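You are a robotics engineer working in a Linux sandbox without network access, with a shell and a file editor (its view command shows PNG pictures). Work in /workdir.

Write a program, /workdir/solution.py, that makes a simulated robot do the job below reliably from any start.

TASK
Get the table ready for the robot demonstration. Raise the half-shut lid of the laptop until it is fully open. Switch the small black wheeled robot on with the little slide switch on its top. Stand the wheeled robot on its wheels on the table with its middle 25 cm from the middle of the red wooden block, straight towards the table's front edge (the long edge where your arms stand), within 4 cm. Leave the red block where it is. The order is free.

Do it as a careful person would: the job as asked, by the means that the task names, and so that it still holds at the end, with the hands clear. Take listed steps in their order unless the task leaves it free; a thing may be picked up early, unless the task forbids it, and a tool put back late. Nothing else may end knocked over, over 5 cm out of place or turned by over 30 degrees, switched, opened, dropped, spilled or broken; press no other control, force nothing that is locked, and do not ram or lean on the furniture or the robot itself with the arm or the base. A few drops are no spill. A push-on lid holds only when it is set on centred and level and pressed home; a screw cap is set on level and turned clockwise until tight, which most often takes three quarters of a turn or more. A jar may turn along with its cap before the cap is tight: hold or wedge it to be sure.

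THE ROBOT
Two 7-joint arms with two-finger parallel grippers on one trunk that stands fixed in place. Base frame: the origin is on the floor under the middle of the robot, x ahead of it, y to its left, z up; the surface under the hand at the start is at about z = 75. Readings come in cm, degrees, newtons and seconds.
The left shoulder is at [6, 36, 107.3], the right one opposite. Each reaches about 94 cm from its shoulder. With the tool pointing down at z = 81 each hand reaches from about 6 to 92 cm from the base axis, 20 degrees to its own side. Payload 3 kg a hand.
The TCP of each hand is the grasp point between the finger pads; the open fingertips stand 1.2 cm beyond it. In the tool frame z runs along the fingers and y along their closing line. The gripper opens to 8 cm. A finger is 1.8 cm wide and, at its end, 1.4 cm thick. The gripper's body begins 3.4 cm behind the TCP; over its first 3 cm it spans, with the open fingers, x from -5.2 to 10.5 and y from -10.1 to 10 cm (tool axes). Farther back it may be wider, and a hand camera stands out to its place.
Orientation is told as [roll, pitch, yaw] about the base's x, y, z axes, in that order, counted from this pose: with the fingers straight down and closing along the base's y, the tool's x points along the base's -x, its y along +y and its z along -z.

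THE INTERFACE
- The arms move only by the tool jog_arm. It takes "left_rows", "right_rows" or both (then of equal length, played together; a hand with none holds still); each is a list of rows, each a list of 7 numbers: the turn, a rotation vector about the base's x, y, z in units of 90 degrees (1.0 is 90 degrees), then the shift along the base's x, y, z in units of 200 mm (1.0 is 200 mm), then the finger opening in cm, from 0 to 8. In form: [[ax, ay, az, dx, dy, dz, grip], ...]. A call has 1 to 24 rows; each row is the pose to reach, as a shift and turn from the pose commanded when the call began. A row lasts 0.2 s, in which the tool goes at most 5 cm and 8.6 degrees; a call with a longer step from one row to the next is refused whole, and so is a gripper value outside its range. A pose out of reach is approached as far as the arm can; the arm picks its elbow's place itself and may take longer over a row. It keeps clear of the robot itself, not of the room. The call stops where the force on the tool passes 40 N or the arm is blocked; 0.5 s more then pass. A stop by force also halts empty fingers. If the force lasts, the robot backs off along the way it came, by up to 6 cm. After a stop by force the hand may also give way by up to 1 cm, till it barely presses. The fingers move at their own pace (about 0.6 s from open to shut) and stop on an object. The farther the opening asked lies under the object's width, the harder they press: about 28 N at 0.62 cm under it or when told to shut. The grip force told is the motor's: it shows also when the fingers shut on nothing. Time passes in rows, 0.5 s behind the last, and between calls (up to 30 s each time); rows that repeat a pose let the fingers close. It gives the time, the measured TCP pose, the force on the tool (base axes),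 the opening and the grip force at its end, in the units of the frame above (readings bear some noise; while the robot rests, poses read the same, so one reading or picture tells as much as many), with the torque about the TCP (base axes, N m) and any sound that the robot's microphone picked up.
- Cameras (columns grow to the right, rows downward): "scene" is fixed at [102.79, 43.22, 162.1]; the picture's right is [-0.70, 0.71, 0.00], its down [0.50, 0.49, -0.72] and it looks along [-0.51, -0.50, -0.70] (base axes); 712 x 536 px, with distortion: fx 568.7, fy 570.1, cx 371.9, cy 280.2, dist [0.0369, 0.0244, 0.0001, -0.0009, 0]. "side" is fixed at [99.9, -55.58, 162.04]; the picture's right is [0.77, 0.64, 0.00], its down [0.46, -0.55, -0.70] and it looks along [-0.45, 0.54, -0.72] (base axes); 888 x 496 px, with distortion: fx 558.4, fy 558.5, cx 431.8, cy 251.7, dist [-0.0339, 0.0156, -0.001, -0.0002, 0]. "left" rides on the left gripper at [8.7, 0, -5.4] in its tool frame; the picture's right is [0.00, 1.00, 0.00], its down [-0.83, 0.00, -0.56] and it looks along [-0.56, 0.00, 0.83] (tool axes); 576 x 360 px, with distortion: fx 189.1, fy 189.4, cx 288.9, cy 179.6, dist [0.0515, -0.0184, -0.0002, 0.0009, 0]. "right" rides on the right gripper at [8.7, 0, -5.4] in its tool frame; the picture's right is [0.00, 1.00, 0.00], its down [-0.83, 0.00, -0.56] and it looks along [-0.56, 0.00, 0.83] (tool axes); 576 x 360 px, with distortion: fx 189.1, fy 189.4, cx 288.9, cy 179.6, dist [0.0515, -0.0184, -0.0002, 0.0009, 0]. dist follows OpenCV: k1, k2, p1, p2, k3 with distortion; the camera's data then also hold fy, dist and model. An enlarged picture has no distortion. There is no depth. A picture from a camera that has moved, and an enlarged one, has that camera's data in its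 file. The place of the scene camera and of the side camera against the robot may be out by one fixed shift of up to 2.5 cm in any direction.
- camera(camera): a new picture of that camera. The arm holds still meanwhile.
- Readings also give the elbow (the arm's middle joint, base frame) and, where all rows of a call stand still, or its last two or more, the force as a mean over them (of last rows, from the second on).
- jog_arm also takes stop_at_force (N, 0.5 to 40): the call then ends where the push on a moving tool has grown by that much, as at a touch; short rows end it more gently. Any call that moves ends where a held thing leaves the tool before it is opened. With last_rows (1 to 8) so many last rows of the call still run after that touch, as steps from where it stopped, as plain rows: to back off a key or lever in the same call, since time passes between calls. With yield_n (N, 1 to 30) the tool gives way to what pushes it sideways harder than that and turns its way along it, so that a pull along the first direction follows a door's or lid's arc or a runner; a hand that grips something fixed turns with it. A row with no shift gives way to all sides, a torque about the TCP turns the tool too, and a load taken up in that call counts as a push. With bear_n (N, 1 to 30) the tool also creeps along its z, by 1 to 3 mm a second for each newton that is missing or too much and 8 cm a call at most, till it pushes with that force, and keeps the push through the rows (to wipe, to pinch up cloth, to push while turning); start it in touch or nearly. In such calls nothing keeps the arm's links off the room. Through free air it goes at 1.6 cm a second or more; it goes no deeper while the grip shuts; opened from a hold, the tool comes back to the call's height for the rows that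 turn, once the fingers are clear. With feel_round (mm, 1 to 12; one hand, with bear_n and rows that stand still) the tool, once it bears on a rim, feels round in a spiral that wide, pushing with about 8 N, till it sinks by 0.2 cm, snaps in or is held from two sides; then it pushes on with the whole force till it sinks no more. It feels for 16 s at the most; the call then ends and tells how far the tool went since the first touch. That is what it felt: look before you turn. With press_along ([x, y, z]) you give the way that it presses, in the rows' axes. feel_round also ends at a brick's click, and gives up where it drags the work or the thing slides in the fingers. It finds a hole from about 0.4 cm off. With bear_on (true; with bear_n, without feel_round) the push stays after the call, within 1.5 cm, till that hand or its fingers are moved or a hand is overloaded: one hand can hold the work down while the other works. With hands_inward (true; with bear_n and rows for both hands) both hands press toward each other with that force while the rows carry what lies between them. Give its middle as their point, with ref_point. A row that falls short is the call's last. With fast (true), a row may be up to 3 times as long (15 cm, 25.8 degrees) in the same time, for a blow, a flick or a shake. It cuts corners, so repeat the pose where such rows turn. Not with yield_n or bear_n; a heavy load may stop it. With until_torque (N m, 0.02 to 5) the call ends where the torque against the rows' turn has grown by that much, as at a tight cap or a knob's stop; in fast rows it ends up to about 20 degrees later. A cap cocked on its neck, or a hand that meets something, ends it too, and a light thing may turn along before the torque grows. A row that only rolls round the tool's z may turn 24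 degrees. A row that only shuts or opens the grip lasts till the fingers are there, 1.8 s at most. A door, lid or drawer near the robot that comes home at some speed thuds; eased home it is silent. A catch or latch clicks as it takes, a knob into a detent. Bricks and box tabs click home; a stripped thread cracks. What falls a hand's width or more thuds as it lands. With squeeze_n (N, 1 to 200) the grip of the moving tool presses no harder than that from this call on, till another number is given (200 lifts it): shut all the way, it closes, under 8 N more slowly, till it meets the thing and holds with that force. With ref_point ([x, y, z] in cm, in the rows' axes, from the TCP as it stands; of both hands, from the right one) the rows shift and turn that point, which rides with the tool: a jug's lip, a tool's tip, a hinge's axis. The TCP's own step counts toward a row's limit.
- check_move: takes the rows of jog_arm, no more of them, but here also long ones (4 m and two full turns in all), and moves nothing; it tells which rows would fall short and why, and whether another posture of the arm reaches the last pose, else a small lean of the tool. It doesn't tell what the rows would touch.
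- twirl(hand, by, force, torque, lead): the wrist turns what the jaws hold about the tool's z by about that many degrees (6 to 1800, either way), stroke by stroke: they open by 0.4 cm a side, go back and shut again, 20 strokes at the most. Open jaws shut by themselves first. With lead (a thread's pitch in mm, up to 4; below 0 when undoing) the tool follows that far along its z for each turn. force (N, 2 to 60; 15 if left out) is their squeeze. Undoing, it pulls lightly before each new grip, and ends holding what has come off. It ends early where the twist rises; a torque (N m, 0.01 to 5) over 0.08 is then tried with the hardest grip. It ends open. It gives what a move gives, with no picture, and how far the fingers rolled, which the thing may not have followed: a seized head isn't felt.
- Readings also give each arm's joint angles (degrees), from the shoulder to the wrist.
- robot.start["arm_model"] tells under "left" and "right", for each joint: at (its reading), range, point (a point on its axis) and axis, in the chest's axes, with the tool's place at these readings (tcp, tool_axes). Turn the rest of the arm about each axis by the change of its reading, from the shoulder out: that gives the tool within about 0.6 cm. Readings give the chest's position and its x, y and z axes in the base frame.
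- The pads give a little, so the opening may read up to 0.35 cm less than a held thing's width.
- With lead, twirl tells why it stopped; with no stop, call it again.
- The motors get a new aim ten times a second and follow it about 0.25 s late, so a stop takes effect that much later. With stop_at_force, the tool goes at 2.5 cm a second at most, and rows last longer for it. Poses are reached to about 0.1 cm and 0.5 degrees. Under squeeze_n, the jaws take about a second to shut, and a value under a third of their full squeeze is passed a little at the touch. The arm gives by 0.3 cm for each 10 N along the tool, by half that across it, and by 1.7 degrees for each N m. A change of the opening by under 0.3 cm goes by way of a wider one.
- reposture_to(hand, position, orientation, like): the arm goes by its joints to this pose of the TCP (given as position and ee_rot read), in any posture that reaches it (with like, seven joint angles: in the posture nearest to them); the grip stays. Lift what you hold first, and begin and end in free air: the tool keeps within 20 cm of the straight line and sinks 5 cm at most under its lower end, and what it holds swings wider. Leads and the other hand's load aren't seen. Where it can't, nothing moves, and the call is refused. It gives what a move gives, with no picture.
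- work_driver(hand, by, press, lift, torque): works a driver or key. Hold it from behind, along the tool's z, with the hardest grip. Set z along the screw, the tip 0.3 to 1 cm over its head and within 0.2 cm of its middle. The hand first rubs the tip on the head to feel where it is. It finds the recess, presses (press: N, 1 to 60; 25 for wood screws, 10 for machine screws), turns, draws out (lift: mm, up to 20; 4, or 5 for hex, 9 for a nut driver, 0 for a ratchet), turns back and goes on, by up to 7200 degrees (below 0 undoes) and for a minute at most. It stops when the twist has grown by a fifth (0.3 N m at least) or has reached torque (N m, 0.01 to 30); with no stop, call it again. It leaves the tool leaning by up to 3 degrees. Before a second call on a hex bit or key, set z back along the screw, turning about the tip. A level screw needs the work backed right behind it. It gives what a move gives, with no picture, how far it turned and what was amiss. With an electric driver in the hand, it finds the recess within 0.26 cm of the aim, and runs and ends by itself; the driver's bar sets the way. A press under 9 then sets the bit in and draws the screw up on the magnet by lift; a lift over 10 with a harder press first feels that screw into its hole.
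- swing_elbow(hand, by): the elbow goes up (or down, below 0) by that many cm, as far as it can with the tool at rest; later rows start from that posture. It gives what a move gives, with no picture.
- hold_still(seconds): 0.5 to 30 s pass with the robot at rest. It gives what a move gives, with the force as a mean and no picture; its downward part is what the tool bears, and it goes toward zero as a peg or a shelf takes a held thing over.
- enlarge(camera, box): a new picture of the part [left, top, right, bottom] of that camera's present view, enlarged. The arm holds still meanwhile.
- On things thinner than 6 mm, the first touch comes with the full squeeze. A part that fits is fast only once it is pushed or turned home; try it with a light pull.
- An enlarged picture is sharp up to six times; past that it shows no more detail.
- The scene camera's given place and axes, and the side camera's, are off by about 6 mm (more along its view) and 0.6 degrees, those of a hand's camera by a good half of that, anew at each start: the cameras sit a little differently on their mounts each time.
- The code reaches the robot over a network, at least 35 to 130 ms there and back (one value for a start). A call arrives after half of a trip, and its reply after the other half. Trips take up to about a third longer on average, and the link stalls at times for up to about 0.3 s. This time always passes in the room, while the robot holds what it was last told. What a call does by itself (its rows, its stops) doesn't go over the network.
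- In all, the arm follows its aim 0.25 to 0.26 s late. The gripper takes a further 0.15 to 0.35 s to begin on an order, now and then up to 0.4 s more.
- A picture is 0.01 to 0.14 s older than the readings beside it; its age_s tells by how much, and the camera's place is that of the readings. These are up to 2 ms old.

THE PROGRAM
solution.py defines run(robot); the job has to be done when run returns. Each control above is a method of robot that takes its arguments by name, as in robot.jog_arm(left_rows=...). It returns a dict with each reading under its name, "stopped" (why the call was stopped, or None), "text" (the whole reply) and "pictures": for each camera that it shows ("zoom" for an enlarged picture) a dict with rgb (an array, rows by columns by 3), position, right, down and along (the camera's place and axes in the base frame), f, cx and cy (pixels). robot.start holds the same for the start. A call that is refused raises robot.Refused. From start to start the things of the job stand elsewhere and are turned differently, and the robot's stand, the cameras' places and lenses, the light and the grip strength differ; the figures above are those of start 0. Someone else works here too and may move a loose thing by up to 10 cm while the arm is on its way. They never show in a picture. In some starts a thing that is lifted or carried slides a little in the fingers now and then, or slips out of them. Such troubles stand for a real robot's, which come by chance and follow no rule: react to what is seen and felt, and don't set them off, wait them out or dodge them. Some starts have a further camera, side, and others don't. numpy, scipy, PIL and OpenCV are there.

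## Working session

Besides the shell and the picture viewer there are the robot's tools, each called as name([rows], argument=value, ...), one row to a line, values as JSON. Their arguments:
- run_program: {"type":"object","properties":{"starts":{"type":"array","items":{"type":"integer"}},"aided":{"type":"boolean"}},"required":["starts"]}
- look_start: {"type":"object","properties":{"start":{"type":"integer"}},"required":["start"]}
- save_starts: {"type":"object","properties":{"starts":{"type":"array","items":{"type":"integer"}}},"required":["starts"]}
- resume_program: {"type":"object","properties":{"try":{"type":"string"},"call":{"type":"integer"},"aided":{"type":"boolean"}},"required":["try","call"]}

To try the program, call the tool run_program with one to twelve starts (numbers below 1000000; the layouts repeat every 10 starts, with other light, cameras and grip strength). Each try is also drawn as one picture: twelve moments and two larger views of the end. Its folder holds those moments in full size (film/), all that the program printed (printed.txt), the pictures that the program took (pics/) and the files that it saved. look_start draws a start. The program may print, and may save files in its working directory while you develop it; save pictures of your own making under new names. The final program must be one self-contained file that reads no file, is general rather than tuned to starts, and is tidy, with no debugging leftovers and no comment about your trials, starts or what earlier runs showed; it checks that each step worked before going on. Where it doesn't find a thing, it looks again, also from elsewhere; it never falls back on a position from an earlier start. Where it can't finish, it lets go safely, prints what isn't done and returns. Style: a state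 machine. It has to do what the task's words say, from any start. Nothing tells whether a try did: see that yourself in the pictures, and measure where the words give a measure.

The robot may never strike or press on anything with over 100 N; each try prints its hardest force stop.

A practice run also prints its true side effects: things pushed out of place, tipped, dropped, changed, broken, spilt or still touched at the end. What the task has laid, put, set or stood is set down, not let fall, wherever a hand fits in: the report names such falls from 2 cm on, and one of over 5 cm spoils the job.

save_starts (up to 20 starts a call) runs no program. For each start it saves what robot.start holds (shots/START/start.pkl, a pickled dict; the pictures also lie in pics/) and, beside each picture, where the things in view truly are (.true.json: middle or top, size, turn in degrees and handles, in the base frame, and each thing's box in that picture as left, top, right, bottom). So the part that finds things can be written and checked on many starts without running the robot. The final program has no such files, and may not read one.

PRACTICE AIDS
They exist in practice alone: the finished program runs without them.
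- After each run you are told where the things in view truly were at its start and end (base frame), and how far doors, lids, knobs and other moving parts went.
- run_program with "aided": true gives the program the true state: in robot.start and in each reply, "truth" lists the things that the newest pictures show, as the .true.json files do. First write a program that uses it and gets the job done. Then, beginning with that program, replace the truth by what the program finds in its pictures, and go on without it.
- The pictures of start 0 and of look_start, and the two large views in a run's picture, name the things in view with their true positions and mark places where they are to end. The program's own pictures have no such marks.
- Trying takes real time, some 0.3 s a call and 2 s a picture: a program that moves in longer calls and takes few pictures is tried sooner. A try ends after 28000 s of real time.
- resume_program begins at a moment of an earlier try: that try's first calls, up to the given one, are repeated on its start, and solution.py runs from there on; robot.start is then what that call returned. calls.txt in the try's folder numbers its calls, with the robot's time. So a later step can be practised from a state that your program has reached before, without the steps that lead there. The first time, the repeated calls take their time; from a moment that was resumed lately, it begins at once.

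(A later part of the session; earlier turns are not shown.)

```bash
cd /workdir && cat src/e_rover.py; ls runs/016_start28 runs/016_start28/film
```

```text
# ------------------------------------------------------------------------ wheeled robot

# The wheeled robot ("rover") has its x towards the end with the round socket, away from the caster.
ROVER_RADIUS, ROVER_HEIGHT, BOARD_HEIGHT = 7.0, 12.7, 9.0
KNOB_OFF, KNOB_ON = np.array([-0.1, -1.84, 9.87]), np.array([0.6, -1.84, 9.87])
POWER_LAMP = np.array([3.1, 1.64, 9.15])

BLACK, BOARD, GREY, WHITE = (.13, .13, .12), (.18, .2, .15), (.42, .42, .4), (.6, .6, .6)
TEAL, ORANGE, BROWN, BRASS = (.27, .37, .33), (.75, .37, .23), (.4, .25, .21), (.69, .58, .35)
GLOW = (.65, .7, .7)
ROVER_TOP = [       # its look from above: oblongs (x, x, y, y), discs (x, y, radius) and wires
    ('oblong', (-0.8, 4.0, 4.2, 5.0), BLACK), ('oblong', (-0.8, 4.0, -5.0, -4.2), BLACK),
    ('oblong', (-0.8, 3.8, -3.7, 3.7), BLACK), ('oblong', (-4.0, 5.4, -2.8, 3.2), BLACK),
    ('oblong', (-1.15, 4.85, -2.3, 2.3), BOARD), ('oblong', (-2.5, -1.2, -0.6, 0.8), GREY),
    ('oblong', (-2.5, -1.8, 1.2, 2.6), GREY), ('oblong', (-0.9, 4.6, 0.35, 1.0), TEAL),
    ('oblong', (-0.9, 1.35, -2.3, -1.36), GREY), ('oblong', (3.82, 4.9, -2.37, -1.29), BLACK),
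    ('disc', (4.36, -1.83, 0.46), GREY), ('disc', (4.36, -1.83, 0.29), BLACK),
    ('disc', (4.36, -1.83, 0.12), BRASS), ('oblong', (2.25, 2.74, 1.5, 1.84), WHITE),
    ('wire', ((-3.25, -1.85), (-0.9, 0.85)), ORANGE),
    ('wire', ((-5.2, -0.8), (-2.6, -1.3), (0.0, -0.8), (1.5, 0.1), (5.5, 1.0)), BROWN),
    ('wire', ((-3.6, 2.0), (-5.3, 0.5), (-3.6, -0.9)), BLACK)]
LANDMARKS = [       # the socket, the lamp with its neighbour, the switch: middle and half size
    ((4.36, -1.83, 9.58), (0.5, 0.5)), ((2.69, 1.67, 9.16), (0.65, 0.35)),
    ((0.24, -1.83, 9.32), (1.35, 0.62))]


def patch_grid(middle, half, step):
    """A level grid of points round 'middle': x grows with the column, y with the row."""
    x, y = (np.arange(-round(size / step), round(size / step) + 1) * step for size in half)
    return np.stack(np.meshgrid(x, y, [0.0]), axis=-1)[:, :, 0] + middle


def draw_rover(knob, lamp_colour, step=0.02, half=7.0):
    """A function that gives the drawing's shades at a grid of points."""
    image = np.full((2 * round(half / step) + 1,) * 2 + (3,), 0.9, np.float32)
    squares = [('oblong', (x - size, x + size, y - size, y + size), colour) for (x, y, _), size, colour
               in ((knob, 0.27, BLACK), (POWER_LAMP, 0.13, lamp_colour))]
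    for kind, shape, colour in ROVER_TOP + squares:
        at = np.int32(np.round((np.array(shape) + half) / step))
        if kind == 'oblong':
            image[at[2]:at[3] + 1, at[0]:at[1] + 1] = colour
        elif kind == 'disc':
            cv2.circle(image, at[:2].tolist(), round(shape[2] / step), colour, -1)
        else:
            cv2.polylines(image, [at], False, colour, round(0.3 / step))
    image = cv2.GaussianBlur(image, (0, 0), 0.04 / step)
    return lambda points: cv2.remap(image, np.float32((points[..., :2] + half) / step), None,
                                    cv2.INTER_LINEAR, borderMode=cv2.BORDER_REPLICATE)


drawn_off, drawn_on = draw_rover(KNOB_OFF, TEAL), draw_rover(KNOB_ON, GLOW)


def seen_patch(view, place, middle, half, step):
    """A level patch of the rover as a picture shows it, in the drawing's shades."""
    pixels = view.project(place.world(patch_grid(middle, half, step)))
    return np.sqrt(np.nan_to_num(view.sample(view.tone, pixels), nan=0.8))


def match_rover(view, near, reach):
    """The rover's rough place within 'reach' of another, in a picture from above, or None."""
    step, half, dull = 0.1, 5.5, 0.5
    frame = replace(near, yaw=0.0)
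    seen = seen_patch(view, frame, BOARD_HEIGHT * UP, (reach + half,) * 2, step)
    seen = cv2.GaussianBlur(np.minimum(seen, dull), (0, 0), 1.2)
    grid = patch_grid(np.zeros(3), (half, half), step)
    best_score, best = 0.6, None
    for yaw in range(-180, 180, 3):
        drawn = cv2.GaussianBlur(np.minimum(drawn_off(grid @ rot('z', yaw)), dull), (0, 0), 1.2)
        _, score, _, (column, row) = cv2.minMaxLoc(cv2.matchTemplate(seen, drawn, cv2.TM_CCOEFF_NORMED))
        if score > best_score:
            best_score = score
            best = Place(near.x + column * step - reach, near.y + row * step - reach, near.z, yaw)
    return best


def find_landmarks(view, place, reach):
    """The rover's landmarks that show within 'reach' of where 'place' puts them, with their pixels."""
    step, marks = 0.025, []
    for point, half in LANDMARKS:
        grid = patch_grid(point, half, step)
        seen = np.minimum(seen_patch(view, place, point, np.add(half, reach), step), 0.7)
        scores = np.maximum(*(cv2.matchTemplate(seen, drawn(grid), cv2.TM_CCOEFF_NORMED)
                              for drawn in (drawn_off, drawn_on)))
        _, score, _, peak = cv2.minMaxLoc(scores)
        shift = (np.array(peak) - (np.array(scores.shape[::-1]) - 1) / 2) * step
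        if score > 0.62 and np.abs(shift).max() < reach - step:
            marks.append((point, view.project(place.world(np.add(point, [*shift, 0.0])))))
    return marks


class RoverGauge:
    """Measures the rover with one hand's camera, and learns how that camera sits on its mount."""

    def __init__(self):
        self.mount = np.zeros(6)
        self.table_z = TABLE_Z
        self.settled = []           # (place, sightings) of earlier stands of the rover

    def misses(self, place, sightings, mount):
        """How far each sighting lies from its landmark, in cm across the line of sight."""
        rows = [(view.project(place.world(point), mount) - pixel)
                * view.in_camera(place.world(point), mount)[2] / view.focal
                for view, point, pixel in sightings]
        return np.reshape(rows, (-1, 2))

    def adjust(self, stands):
        """The places and the mount that fit all sightings best."""
        def unpack(state):
            return [(Place(x, y, state[6], yaw), sightings) for (x, y, yaw), (_, sightings)
                    in zip(state[7:].reshape(-1, 3), stands)]

        def cost(state):
            misses = [self.misses(*stand, state[:6]).ravel() / 0.04 for stand in unpack(state)]
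            return np.concatenate([*misses, state[:6] / MOUNT_SPREAD, [(state[6] - TABLE_Z) / 0.3]])

        start = np.concatenate([self.mount, [self.table_z], *([p.x, p.y, p.yaw] for p, _ in stands)])
        state = least_squares(cost, start, loss='soft_l1').x
        return unpack(state), state[:6]

    def measure(self, views, place):
        """The rover's exact place near a rough one, or None where the pictures don't agree on one."""
        mount = self.mount
        for reach in (1.2, 0.5):
            sightings = []
            for view in views:
                view.mount = mount
                sightings += [(view, *mark) for mark in find_landmarks(view, place, reach)]
            if len(sightings) < 2:
                return None
            stands, mount = self.adjust([*self.settled, (place, sightings)])
            place = stands[-1][0]
        close = np.linalg.norm(self.misses(place, sightings, mount), axis=1) < 0.15
        sightings = [sighting for sighting, good in zip(sightings, close) if good]
        counts = [sum(sighting[0] is view for sighting in sightings) for view in views]
        if np.mean(counts) < 2 or counts[-1] < 2:
            return None
        if len(views) > 1:
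            self.settled = [*stands[:-1][-2:], (place, sightings)]
            self.mount, self.table_z = mount, place.z
        return place


def is_switched_on(view, place):
    """Whether the knob stands at its far end and the power lamp glows, in a picture from above."""
    def shade(point, half):
        return seen_patch(view, place, point, (half, half), 0.025).reshape(-1, 3)

    knob_over = shade(KNOB_ON, 0.15).mean() < shade(KNOB_OFF, 0.15).mean()
    return bool(knob_over and np.percentile(shade(POWER_LAMP, 0.2)[:, 1], 85) > 0.8)

runs/016_start28:
calls.txt
film
film.png
p004.pkl
p007.pkl
p009.pkl
p012.pkl
p017.pkl
p021.pkl
p026.pkl
p040.pkl
p044.pkl
p049.pkl
p054.pkl
p056.pkl
p060.pkl
p064.pkl
p069.pkl
p075.pkl
pics
printed.txt
solution.py
trace.txt

runs/016_start28/film:
00_0s.png
01_17s.png
02_29s.png
03_51s.png
04_72s.png
05_83s.png
06_107s.png
07_121s.png
08_143s.png
09_168s.png
10_187s.png
11_212s.png
```

View /workdir/runs/016_start28/film/10_187s.png

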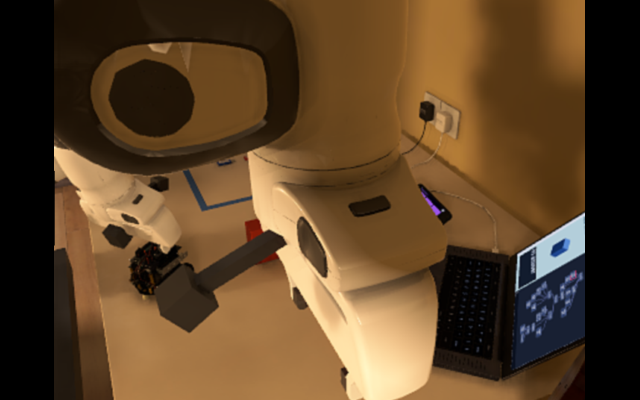

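```bash
cd /workdir && sed -n 66,120p runs/016_start28/calls.txt | cut -c1-200; python - <<'E'
import pickle,json
s=pickle.load(open('shots/8/start.pkl','rb'))
print(json.dumps(s['arm_model'],indent=0)[:3000].replace('\n',' '))
E
```

```text
66 112.6 s jog_arm
67 113.8 s jog_arm
68 114.8 s hold_still
69 114.9 s enlarge
70 115.3 s check_move
71 115.4 s check_move
72 120.8 s jog_arm
73 123.7 s jog_arm
74 124.8 s hold_still
75 124.9 s enlarge
76 126.2 s jog_arm
77 127.8 s hold_still
78 129.2 s jog_arm
79 130.5 s jog_arm
80 132.7 s jog_arm
81 135.1 s jog_arm
82 137.3 s jog_arm
83 138.8 s jog_arm
84 140.0 s hold_still
85 141.9 s jog_arm
86 143.1 s hold_still
87 144.9 s jog_arm
88 146.0 s hold_still
89 147.8 s jog_arm
90 149.0 s hold_still
91 150.7 s jog_arm
92 151.9 s hold_still
93 153.7 s jog_arm
94 154.8 s hold_still
95 156.6 s jog_arm
96 157.8 s hold_still
97 159.5 s jog_arm
98 160.7 s hold_still
99 162.5 s jog_arm
100 163.7 s hold_still
101 165.4 s jog_arm
102 166.6 s hold_still
103 168.3 s jog_arm
104 169.5 s hold_still
105 171.3 s jog_arm
106 172.5 s hold_still
107 173.7 s hold_still
108 177.2 s jog_arm
109 178.4 s hold_still
110 179.4 s jog_arm
111 181.2 s jog_arm
112 182.8 s jog_arm
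113 183.8 s jog_arm
114 183.9 s check_move
115 183.9 s check_move
116 184.0 s check_move
117 184.1 s check_move
118 185.0 s jog_arm
119 185.8 s jog_arm
120 187.1 s jog_arm
{ "left": { "at": [ 10.73, -6.45, 5.03, 118.41, 0.61, 68.01, 15.5 ], "range": [ [ -164.0, 164.0 ], [ -99.0, 99.0 ], [ -164.0, 164.0 ], [ 6.0, 174.0 ], [ -164.0, 164.0 ], [ -33.0, 179.0 ], [ -209.0, 119.0 ] ], "point": [ [ 6.0, 36.0, 0.0 ], [ 6.0, 36.0, 0.0 ], [ 2.51, 36.66, 31.4 ], [ 10.4, 34.43, 32.32 ], [ 47.67, 24.0, 25.6 ], [ 47.67, 24.0, 25.6 ], [ 56.15, 21.65, 14.9 ] ], "axis": [ [ 0.0, 0.0, -1.0 ], [ 0.1862, 0.9825, 0.0 ], [ 0.1103, -0.0209, -0.9937 ], [ 0.2711, 0.9625, 0.0099 ], [ -0.8935, 0.2478, 0.3744 ], [ 0.2673, 0.9636, 0.0 ], [ -0.0001, 0.0, 1.0 ] ], "slides": [ false, false, false, false, false, false, false ], "tcp": [ 56.15, 21.65, 4.9 ], "tool_axes": [ [ -1.0, 0.0001, 0.0 ], [ 0.0001, 1.0, 0.0 ], [ 0.0001, 0.0, -1.0 ] ] }, "right": { "at": [ 11.31, 5.9, 4.62, 89.93, -0.48, 84.19, 15.95 ], "range": [ [ -164.0, 164.0 ], [ -99.0, 99.0 ], [ -164.0, 164.0 ], [ 6.0, 174.0 ], [ -164.0, 164.0 ], [ -33.0, 179.0 ], [ -209.0, 119.0 ] ], "point": [ [ 6.0, -36.0, 0.0 ], [ 6.0, -36.0, 0.0 ], [ 9.18, -35.36, 31.43 ], [ 17.07, -33.11, 30.59 ], [ 54.63, -22.44, 34.91 ], [ 54.63, -22.44, 34.91 ], [ 63.09, -20.02, 24.21 ] ], "axis": [ [ 0.0, 0.0, 1.0 ], [ -0.1962, 0.9806, 0.0 ], [ 0.1008, 0.0202, 0.9947 ], [ -0.2741, 0.9617, 0.0083 ], [ 0.9566, 0.2735, -0.1011 ], [ -0.2749, 0.9615, 0.0 ], [ 0.0001, 0.0, -1.0 ] ], "slides": [ false, false, false, false, false, false, false ], "tcp": [ 63.09, -20.02, 14.21 ], "tool_axes": [ [ -1.0, -0.0001, -0.0001 ], [ -0.0001, 1.0, 0.0 ], [ 0.0001, 0.0, -1.0 ] ] } }
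```

```bash
cd /workdir && python - <<'E'
import json,glob,numpy as np
for s in range(10):
    seen={}
    for f in glob.glob(f'shots/{s}/**/*.true.json',recursive=True):
        d=json.load(open(f))
        d=d if isinstance(d,list) else d.get('things',d)
        for t in d:
            seen[t['name']]=t
    r=seen.get('wheeled robot'); b=seen.get('obstacle block'); l=seen.get('laptop') or {}
    g=np.array(b['centre'][:2])-[25,0]
    R=np.array(r['centre'][:2])
    print(s,'rover',r['centre'][:2],r.get('yaw'),'block',b['centre'][:2],'laptop',l.get('centre'),l.get('yaw'),
      'L %.0f %.0f'%(np.linalg.norm(R-[6,36]),np.linalg.norm(g-[6,36])),'R %.0f %.0f'%(np.linalg.norm(R-[6,-36]),np.linalg.norm(g-[6,-36])))
print([ (k,v.get('centre')) for k,v in seen.items()])
E
```

```text
0 rover [54.0, -9.7] -140.0 block [58.8, 18.3] laptop None None L 66 33 R 55 61
1 rover [54.0, -14.7] -140.0 block [59.8, 22.3] laptop None None L 70 32 R 53 65
2 rover [54.0, -4.7] -140.0 block [56.4, 26.4] laptop None None L 63 27 R 57 67
3 rover [54.0, -9.7] -140.0 block [56.6, 27.1] laptop None None L 66 27 R 55 68
4 rover [54.0, -9.7] -140.0 block [61.8, 16.2] laptop None None L 66 37 R 55 61
5 rover [54.0, -9.7] -140.0 block [62.2, 17.9] laptop None None L 66 36 R 55 62
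6 rover [54.0, -14.7] -140.0 block [63.3, 10.8] laptop None None L 70 41 R 53 57
7 rover [54.0, -14.7] -140.0 block [58.4, 20.4] laptop None None L 70 32 R 53 63
8 rover [54.0, 0.3] -140.0 block [57.9, 25.1] laptop None None L 60 29 R 60 67
9 rover [54.0, -9.7] -140.0 block [61.1, 22.8] laptop None None L 66 33 R 55 66
[('laptop lid', [85.7, -15.3, 83.4]), ('robot power switch', [55.1, -11.2, 84.6]), ('wheeled robot', [54.0, -9.7, 81.4]), ('table', [69.5, 40.0, 37.5]), ('obstacle block', [61.1, 22.8, 79.5]), ('left robot wheel', [52.1, -4.4, 77.9])]
```

```bash
cd /workdir && for s in 21 25 26 29; do echo "#### $s"; grep -n -B5 -A9 '^!!' runs/016_start$s/trace.txt | cut -c1-230; done
```

```text
#### 21
#### 25
#### 26
#### 29
```

```bash
cd /workdir && for s in 21 25 26 29; do echo "#### $s"; cat runs/016_start$s/printed.txt | head; grep -n -B6 -A10 '^== recover' runs/016_start$s/trace.txt | cut -c1-230; done
```

```text
#### 21
carry: the carry was stopped: stopped in row 6 (right hand): the force on the tool changed by as much as was asked; the commanded pose now lies on the row's line, as far along as the tool got
The table is ready.
100-    94 144.6 hol r 0 {'seconds': 0.6} [47.65, -1.7, 85.05] [0.4, -17.9, 40.7] F [-0.04, 0.32, -4.27] gap 5.66 41.5 
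101-    95 146.3 jog r 6 {'stop_at_force': 6.0} [46.27, 0.89, 85.08] [0.4, -17.9, 40.8] F [-0.2, 0.1, -4.5] gap 5.66 41.4 
102-    96 147.4 hol r 0 {'seconds': 0.6} [46.28, 0.88, 85.08] [0.4, -17.9, 40.7] F [0.16, 0.14, -3.98] gap 5.66 41.4 
103-    97 149.2 jog r 6 {'stop_at_force': 6.0} [45.12, 3.3, 85.03] [0.4, -17.9, 40.8] F [0.4, 0.5, -4.6] gap 5.66 41.2 
104-    98 150.4 hol r 0 {'seconds': 0.6} [45.1, 3.34, 85.01] [0.4, -17.9, 40.7] F [0.2, 0.12, -4.22] gap 5.66 41.5 
105-    99 152.0 jog r 6 {'stop_at_force': 6.0} [44.3, 5.0, 85.09] [0.4, -18.1, 40.7] F [-1.1, 2.9, 2.2] gap 5.26 17.4 STOP stopped in row 6 (right hand): the force on the tool changed by as much as was asked; the 
106:== recover 99
107-    100 153.2 hol r 0 {'seconds': 0.6} [44.27, 4.95, 85.1] [0.4, -18.1, 40.6] F [-1.02, 2.41, 2.12] gap 5.26 17.3 
108-    101 155.1 jog r 5  [44.33, 4.89, 85.0] [0.4, -18.1, 40.6] F [-0.22, 0.56, 0.41] gap 6.88 0.1 
109-    102 156.7 jog r 5  [43.89, 4.47, 86.91] [0.4, -18.1, 40.6] F [-0.8, -0.4, 0.0] gap 6.88 0.0 
110-    103 157.8 jog r 3  [42.58, 3.31, 92.55] [0.4, -18.1, 40.6] F [0.3, -0.2, -0.3] gap 6.88 0.0 
111-== look_at_rover 103
112-    104 162.0 jog r 18  [41.66, -44.62, 120.88] [0.0, 0.4, 0.2] F [0.6, -0.4, -0.5] gap 7.98 0.0 
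113-    106 167.4 jog l 24  [42.42, 3.17, 107.94] [0.1, 29.3, -139.0] F [0.1, 0.0, 0.8] gap 8.01 0.1 
114-    107 168.3 jog l 2  [42.32, 3.4, 102.89] [-0.3, 29.3, -139.1] F [0.0, -0.8, 0.5] gap 8.01 0.0 
115-    108 169.4 hol l 0 {'seconds': 0.5} [42.34, 3.41, 102.91] [-0.3, 29.2, -139.1] F [-0.06, -0.04, 0.18] gap 8.01 0.1 
116-    109 camera {'camera': 'left'}
#### 25
carry: the carry was stopped: stopped in row 6 (right hand): the force on the tool changed by as much as was asked; the commanded pose now lies on the row's line, as far along as the tool got
carry: the wheeled robot has slipped in the fingers
The table is ready.
92-    86 140.2 hol r 0 {'seconds': 0.6} [52.36, -6.72, 85.2] [-0.2, -17.9, 40.2] F [-0.15, -0.2, -4.34] gap 5.65 23.5 
93-    87 142.2 jog r 6 {'stop_at_force': 6.0} [50.85, -4.18, 84.92] [-0.2, -17.9, 40.2] F [0.5, 0.0, -3.6] gap 5.65 23.8 
94-    88 143.4 hol r 0 {'seconds': 0.6} [50.85, -4.18, 84.92] [-0.2, -17.9, 40.2] F [0.17, -0.17, -4.28] gap 5.65 23.6 
95-    89 145.3 jog r 6 {'stop_at_force': 6.0} [49.51, -1.53, 85.11] [-0.2, -17.9, 40.2] F [1.1, 0.5, -4.5] gap 5.65 23.8 
96-    90 146.5 hol r 0 {'seconds': 0.6} [49.51, -1.55, 85.11] [-0.2, -17.9, 40.2] F [-0.18, -0.17, -4.48] gap 5.65 24.3 
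97-    91 148.7 jog r 6 {'stop_at_force': 6.0} [48.09, 0.86, 85.15] [-0.2, -18.0, 40.2] F [1.3, -1.0, 1.6] gap 5.28 15.0 STOP stopped in row 6 (right hand): the force on the tool changed by as much as was asked; the 
98:== recover 91
99-    92 150.0 hol r 0 {'seconds': 0.6} [48.09, 0.86, 85.15] [-0.2, -18.0, 40.2] F [0.02, -0.11, 2.62] gap 5.28 14.9 
100-    93 151.8 jog r 5  [48.05, 0.86, 85.03] [0.0, -18.1, 40.1] F [0.08, -0.09, 0.5] gap 6.88 0.0 
101-    94 153.4 jog r 5  [47.65, 0.44, 86.81] [0.0, -18.1, 40.1] F [0.2, -1.0, 0.4] gap 6.88 0.1 
102-    95 154.9 jog r 4  [46.09, -0.69, 92.71] [0.0, -18.1, 40.1] F [0.3, 0.4, -0.4] gap 6.88 0.1 
103-== look_at_rover 95
104-    96 158.9 jog r 17  [41.89, -43.71, 120.9] [0.0, -0.2, 0.0] F [0.6, -0.5, 0.3] gap 8.0 0.0 
105-    98 164.5 jog l 24  [46.27, -0.84, 107.76] [-0.4, 29.4, -140.0] F [0.3, 0.0, 0.8] gap 8.0 0.0 
106-    99 165.6 jog l 2  [45.91, -0.57, 102.88] [0.4, 28.9, -139.6] F [0.6, 0.1, -0.2] gap 8.0 0.1 
107-    100 166.7 hol l 0 {'seconds': 0.5} [45.91, -0.58, 102.91] [0.3, 28.9, -139.7] F [-0.09, -0.19, -0.14] gap 8.0 0.1 
108-    101 camera {'camera': 'left'}
--
133-    127 205.6 jog l 9 {'stop_at_force': 3.0} [47.93, 0.61, 85.04] [0.0, 17.9, -140.4] F [-0.2, -0.2, -0.2] gap 6.88 0.1 
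134-    128 207.8 jog l 8 {'stop_at_force': 3.0} [47.95, 0.92, 84.31] [-0.1, 17.9, -140.4] F [-0.1, 0.5, 0.7] gap 6.88 0.0 
135-  -> tips [0.52 0.39 8.13]
136-    129 210.0 jog l 6 {'squeeze_n': 200} [47.97, 0.9, 84.33] [0.0, 17.9, -140.4] F [0.26, -0.41, -0.01] gap 5.68 24.0 
137-    130 211.7 jog l 5  [48.13, 0.94, 85.12] [-0.1, 17.8, -140.4] F [-0.1, 0.2, -5.7] gap 5.31 14.8 
138-    131 212.9 hol l 0 {'seconds': 0.6} [48.13, 0.97, 85.23] [0.0, 17.9, -140.4] F [-0.1, -0.14, -4.2] gap 5.31 14.9 
139:== recover 131
140-    132 214.1 hol l 0 {'seconds': 0.6} [48.13, 0.97, 85.24] [0.0, 17.9, -140.4] F [0.2, 0.15, -4.15] gap 5.31 14.8 
141-    133 216.2 jog l 5  [48.16, 0.93, 85.21] [0.0, 17.9, -140.4] F [0.17, -0.19, -0.75] gap 6.88 0.1 
142-    134 218.0 jog l 6  [47.6, 0.53, 87.17] [0.0, 17.9, -140.4] F [1.2, -0.2, -0.2] gap 6.88 0.2 
143-    135 219.3 jog l 3  [46.16, -0.53, 93.07] [0.0, 17.9, -140.5] F [0.0, 0.7, -0.2] gap 6.88 0.0 
144-== look_at_rover 135
145-    137 221.7 jog l 8  [46.23, -0.81, 102.6] [0.3, 29.4, -139.3] F [-0.6, -0.4, -0.1] gap 7.99 0.0 
146-    138 222.8 hol l 0 {'seconds': 0.5} [46.22, -0.79, 102.63] [0.3, 29.3, -139.3] F [-0.1, -0.16, 0.06] gap 7.99 0.0 
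147-    139 camera {'camera': 'left'}
148-    140 224.1 hol l 0 {'seconds': 0.5} [46.22, -0.79, 102.63] [0.3, 29.3, -139.3] F [0.05, 0.14, -0.1] gap 7.99 0.0 
149-    141 enlarge {'camera': 'left', 'box': [185, 111, 382, 234]}
#### 26
carry: the carry was stopped: stopped in row 6 (right hand): the force on the tool changed by as much as was asked; the commanded pose now lies on the row's line, as far along as the tool got
The table is ready.
92-    86 134.6 hol r 0 {'seconds': 0.6} [52.58, -12.0, 85.15] [0.2, -18.0, 40.0] F [0.04, -0.22, -4.39] gap 5.65 36.6 
93-    87 136.3 jog r 6 {'stop_at_force': 6.0} [51.3, -9.63, 85.15] [0.2, -18.0, 40.0] F [-0.3, 0.3, -4.1] gap 5.65 36.5 
94-    88 137.5 hol r 0 {'seconds': 0.6} [51.3, -9.63, 85.14] [0.2, -18.0, 40.0] F [0.01, -0.04, -4.2] gap 5.65 36.4 
95-    89 139.3 jog r 6 {'stop_at_force': 6.0} [49.9, -7.21, 85.11] [0.2, -18.0, 40.0] F [-0.7, 0.3, -4.4] gap 5.65 36.6 
96-    90 140.4 hol r 0 {'seconds': 0.6} [49.9, -7.21, 85.11] [0.2, -18.1, 40.0] F [0.04, -0.01, -4.31] gap 5.65 36.6 
97-    91 142.7 jog r 6 {'stop_at_force': 6.0} [48.55, -4.85, 85.19] [0.1, -18.2, 39.9] F [-0.8, 0.5, -2.7] gap 5.26 15.9 STOP stopped in row 6 (right hand): the force on the tool changed by as much as was asked; the 
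98:== recover 91
99-    92 143.9 hol r 0 {'seconds': 0.6} [48.57, -4.83, 85.19] [0.1, -18.3, 39.9] F [-0.1, 0.0, -1.15] gap 5.26 15.6 
100-    93 146.7 jog r 5  [48.56, -4.84, 85.18] [0.1, -18.2, 39.9] F [0.09, 0.02, -0.41] gap 6.87 0.0 
101-    94 148.3 jog r 5  [48.08, -5.26, 86.95] [0.1, -18.2, 39.9] F [0.5, -0.7, 1.0] gap 6.87 0.0 
102-    95 149.7 jog r 4  [46.66, -6.46, 92.88] [0.1, -18.3, 39.9] F [0.1, 0.0, 0.4] gap 6.87 0.0 
103-== look_at_rover 95
104-    97 155.1 jog r 24  [46.76, -3.12, 102.92] [0.0, 29.3, 136.2] F [-0.3, 0.0, 0.6] gap 7.97 0.0 
105-    98 156.1 hol r 0 {'seconds': 0.5} [46.79, -3.15, 102.91] [0.0, 29.2, 136.2] F [0.21, -0.23, 0.19] gap 7.97 0.1 
106-    99 camera {'camera': 'right'}
107-    100 157.3 hol r 0 {'seconds': 0.5} [46.79, -3.15, 102.9] [0.0, 29.2, 136.2] F [0.03, -0.25, -0.29] gap 7.97 0.1 
108-    101 enlarge {'camera': 'right', 'box': [190, 116, 385, 238]}
#### 29
carry: the carry was stopped: stopped in row 6 (left hand): the force on the tool changed by as much as was asked; the commanded pose now lies on the row's line, as far along as the tool got
carry: the wheeled robot has slipped in the fingers
The table is ready.
90-    84 138.1 jog l 6 {'squeeze_n': 200} [53.95, -9.42, 84.0] [0.1, 17.8, -139.7] F [-0.04, 0.11, 0.08] gap 5.67 25.2 
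91-    85 139.6 jog l 5  [53.99, -9.43, 85.06] [0.1, 17.8, -139.7] F [-0.1, -0.1, -3.9] gap 5.67 25.0 
92-    86 140.8 hol l 0 {'seconds': 0.6} [53.99, -9.43, 85.04] [0.1, 17.8, -139.7] F [0.3, 0.08, -4.22] gap 5.67 24.8 
93-    87 142.6 jog l 6 {'stop_at_force': 6.0} [52.75, -6.93, 85.02] [0.1, 17.8, -139.7] F [-0.1, 0.6, -3.2] gap 5.67 25.3 
94-    88 143.7 hol l 0 {'seconds': 0.6} [52.74, -6.94, 85.01] [0.1, 17.8, -139.7] F [0.07, 0.1, -4.35] gap 5.67 24.8 
95-    89 145.9 jog l 6 {'stop_at_force': 6.0} [51.4, -4.55, 85.15] [0.2, 17.8, -139.8] F [1.5, 1.2, 1.8] gap 5.31 10.4 STOP stopped in row 6 (left hand): the force on the tool changed by as much as was asked; the c
96:== recover 89
97-    90 147.0 hol l 0 {'seconds': 0.6} [51.44, -4.58, 85.12] [0.1, 17.8, -139.4] F [1.13, 0.12, 3.75] gap 5.31 12.3 
98-    91 149.0 jog l 5  [51.41, -4.55, 84.99] [0.1, 17.8, -139.4] F [-0.06, 0.34, 1.0] gap 6.9 0.0 
99-    92 150.7 jog l 6  [50.95, -4.96, 86.9] [0.1, 17.8, -139.4] F [0.7, -0.1, 0.0] gap 6.9 0.0 
100-    93 151.9 jog l 3  [49.5, -6.13, 92.57] [0.1, 17.8, -139.4] F [1.1, 0.1, 0.0] gap 6.9 0.0 
101-== look_at_rover 93
102-    95 154.3 jog l 8  [49.42, -6.19, 102.89] [0.2, 29.3, -141.6] F [-0.3, -0.2, 1.0] gap 7.99 0.1 
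103-    96 155.4 hol l 0 {'seconds': 0.5} [49.44, -6.16, 102.9] [0.2, 29.2, -141.6] F [0.39, 0.05, 0.07] gap 7.99 0.2 
104-    97 camera {'camera': 'left'}
105-    98 156.6 hol l 0 {'seconds': 0.5} [49.44, -6.16, 102.9] [0.2, 29.2, -141.6] F [0.37, 0.18, -0.08] gap 7.99 0.0 
106-    99 enlarge {'camera': 'left', 'box': [190, 113, 385, 235]}
--
132-  -> tips [0.66 0.28 8.03]
133-    125 196.3 jog l 6 {'squeeze_n': 200} [51.33, -4.71, 84.13] [0.2, 18.1, -140.5] F [-0.25, 0.43, 0.19] gap 5.69 24.8 
134-    126 197.9 jog l 5  [51.31, -4.72, 85.05] [0.1, 18.0, -140.5] F [-0.5, 0.2, -4.3] gap 5.69 24.8 
135-    127 199.0 hol l 0 {'seconds': 0.6} [51.31, -4.74, 85.05] [0.1, 18.0, -140.5] F [-0.25, 0.21, -4.09] gap 5.69 24.7 
136-    128 200.8 jog l 6 {'stop_at_force': 6.0} [49.97, -2.2, 85.13] [0.2, 18.0, -140.5] F [0.0, 0.0, -4.5] gap 5.29 13.0 
137-    129 201.9 hol l 0 {'seconds': 0.6} [49.99, -2.17, 85.16] [0.1, 18.0, -140.5] F [-0.02, 0.0, -4.19] gap 5.29 13.3 
138:== recover 129
139-    130 203.1 hol l 0 {'seconds': 0.6} [49.99, -2.17, 85.16] [0.1, 18.0, -140.5] F [-0.07, 0.28, -4.21] gap 5.29 12.9 
140-    131 205.0 jog l 5  [49.99, -2.17, 85.16] [0.1, 18.0, -140.5] F [-0.2, -0.12, -1.1] gap 6.89 0.1 
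141-    132 206.8 jog l 6  [49.51, -2.58, 87.07] [0.1, 18.0, -140.5] F [-0.3, -0.5, 0.1] gap 6.89 0.1 
142-    133 207.9 jog l 3  [48.06, -3.67, 92.69] [0.1, 18.0, -140.5] F [0.3, 0.8, -1.4] gap 6.89 0.2 
143-== look_at_rover 133
144-    135 210.2 jog l 8  [48.08, -3.79, 102.97] [0.0, 29.2, -141.1] F [0.2, -0.2, 0.3] gap 7.99 0.0 
145-    136 211.2 hol l 0 {'seconds': 0.5} [48.08, -3.78, 102.99] [0.0, 29.1, -141.1] F [-0.19, -0.15, -0.05] gap 7.99 0.1 
146-    137 camera {'camera': 'left'}
147-    138 212.4 hol l 0 {'seconds': 0.5} [48.08, -3.79, 102.99] [0.0, 29.1, -141.1] F [0.13, -0.07, 0.07] gap 7.99 0.2 
148-    139 enlarge {'camera': 'left', 'box': [193, 120, 387, 241]}
```

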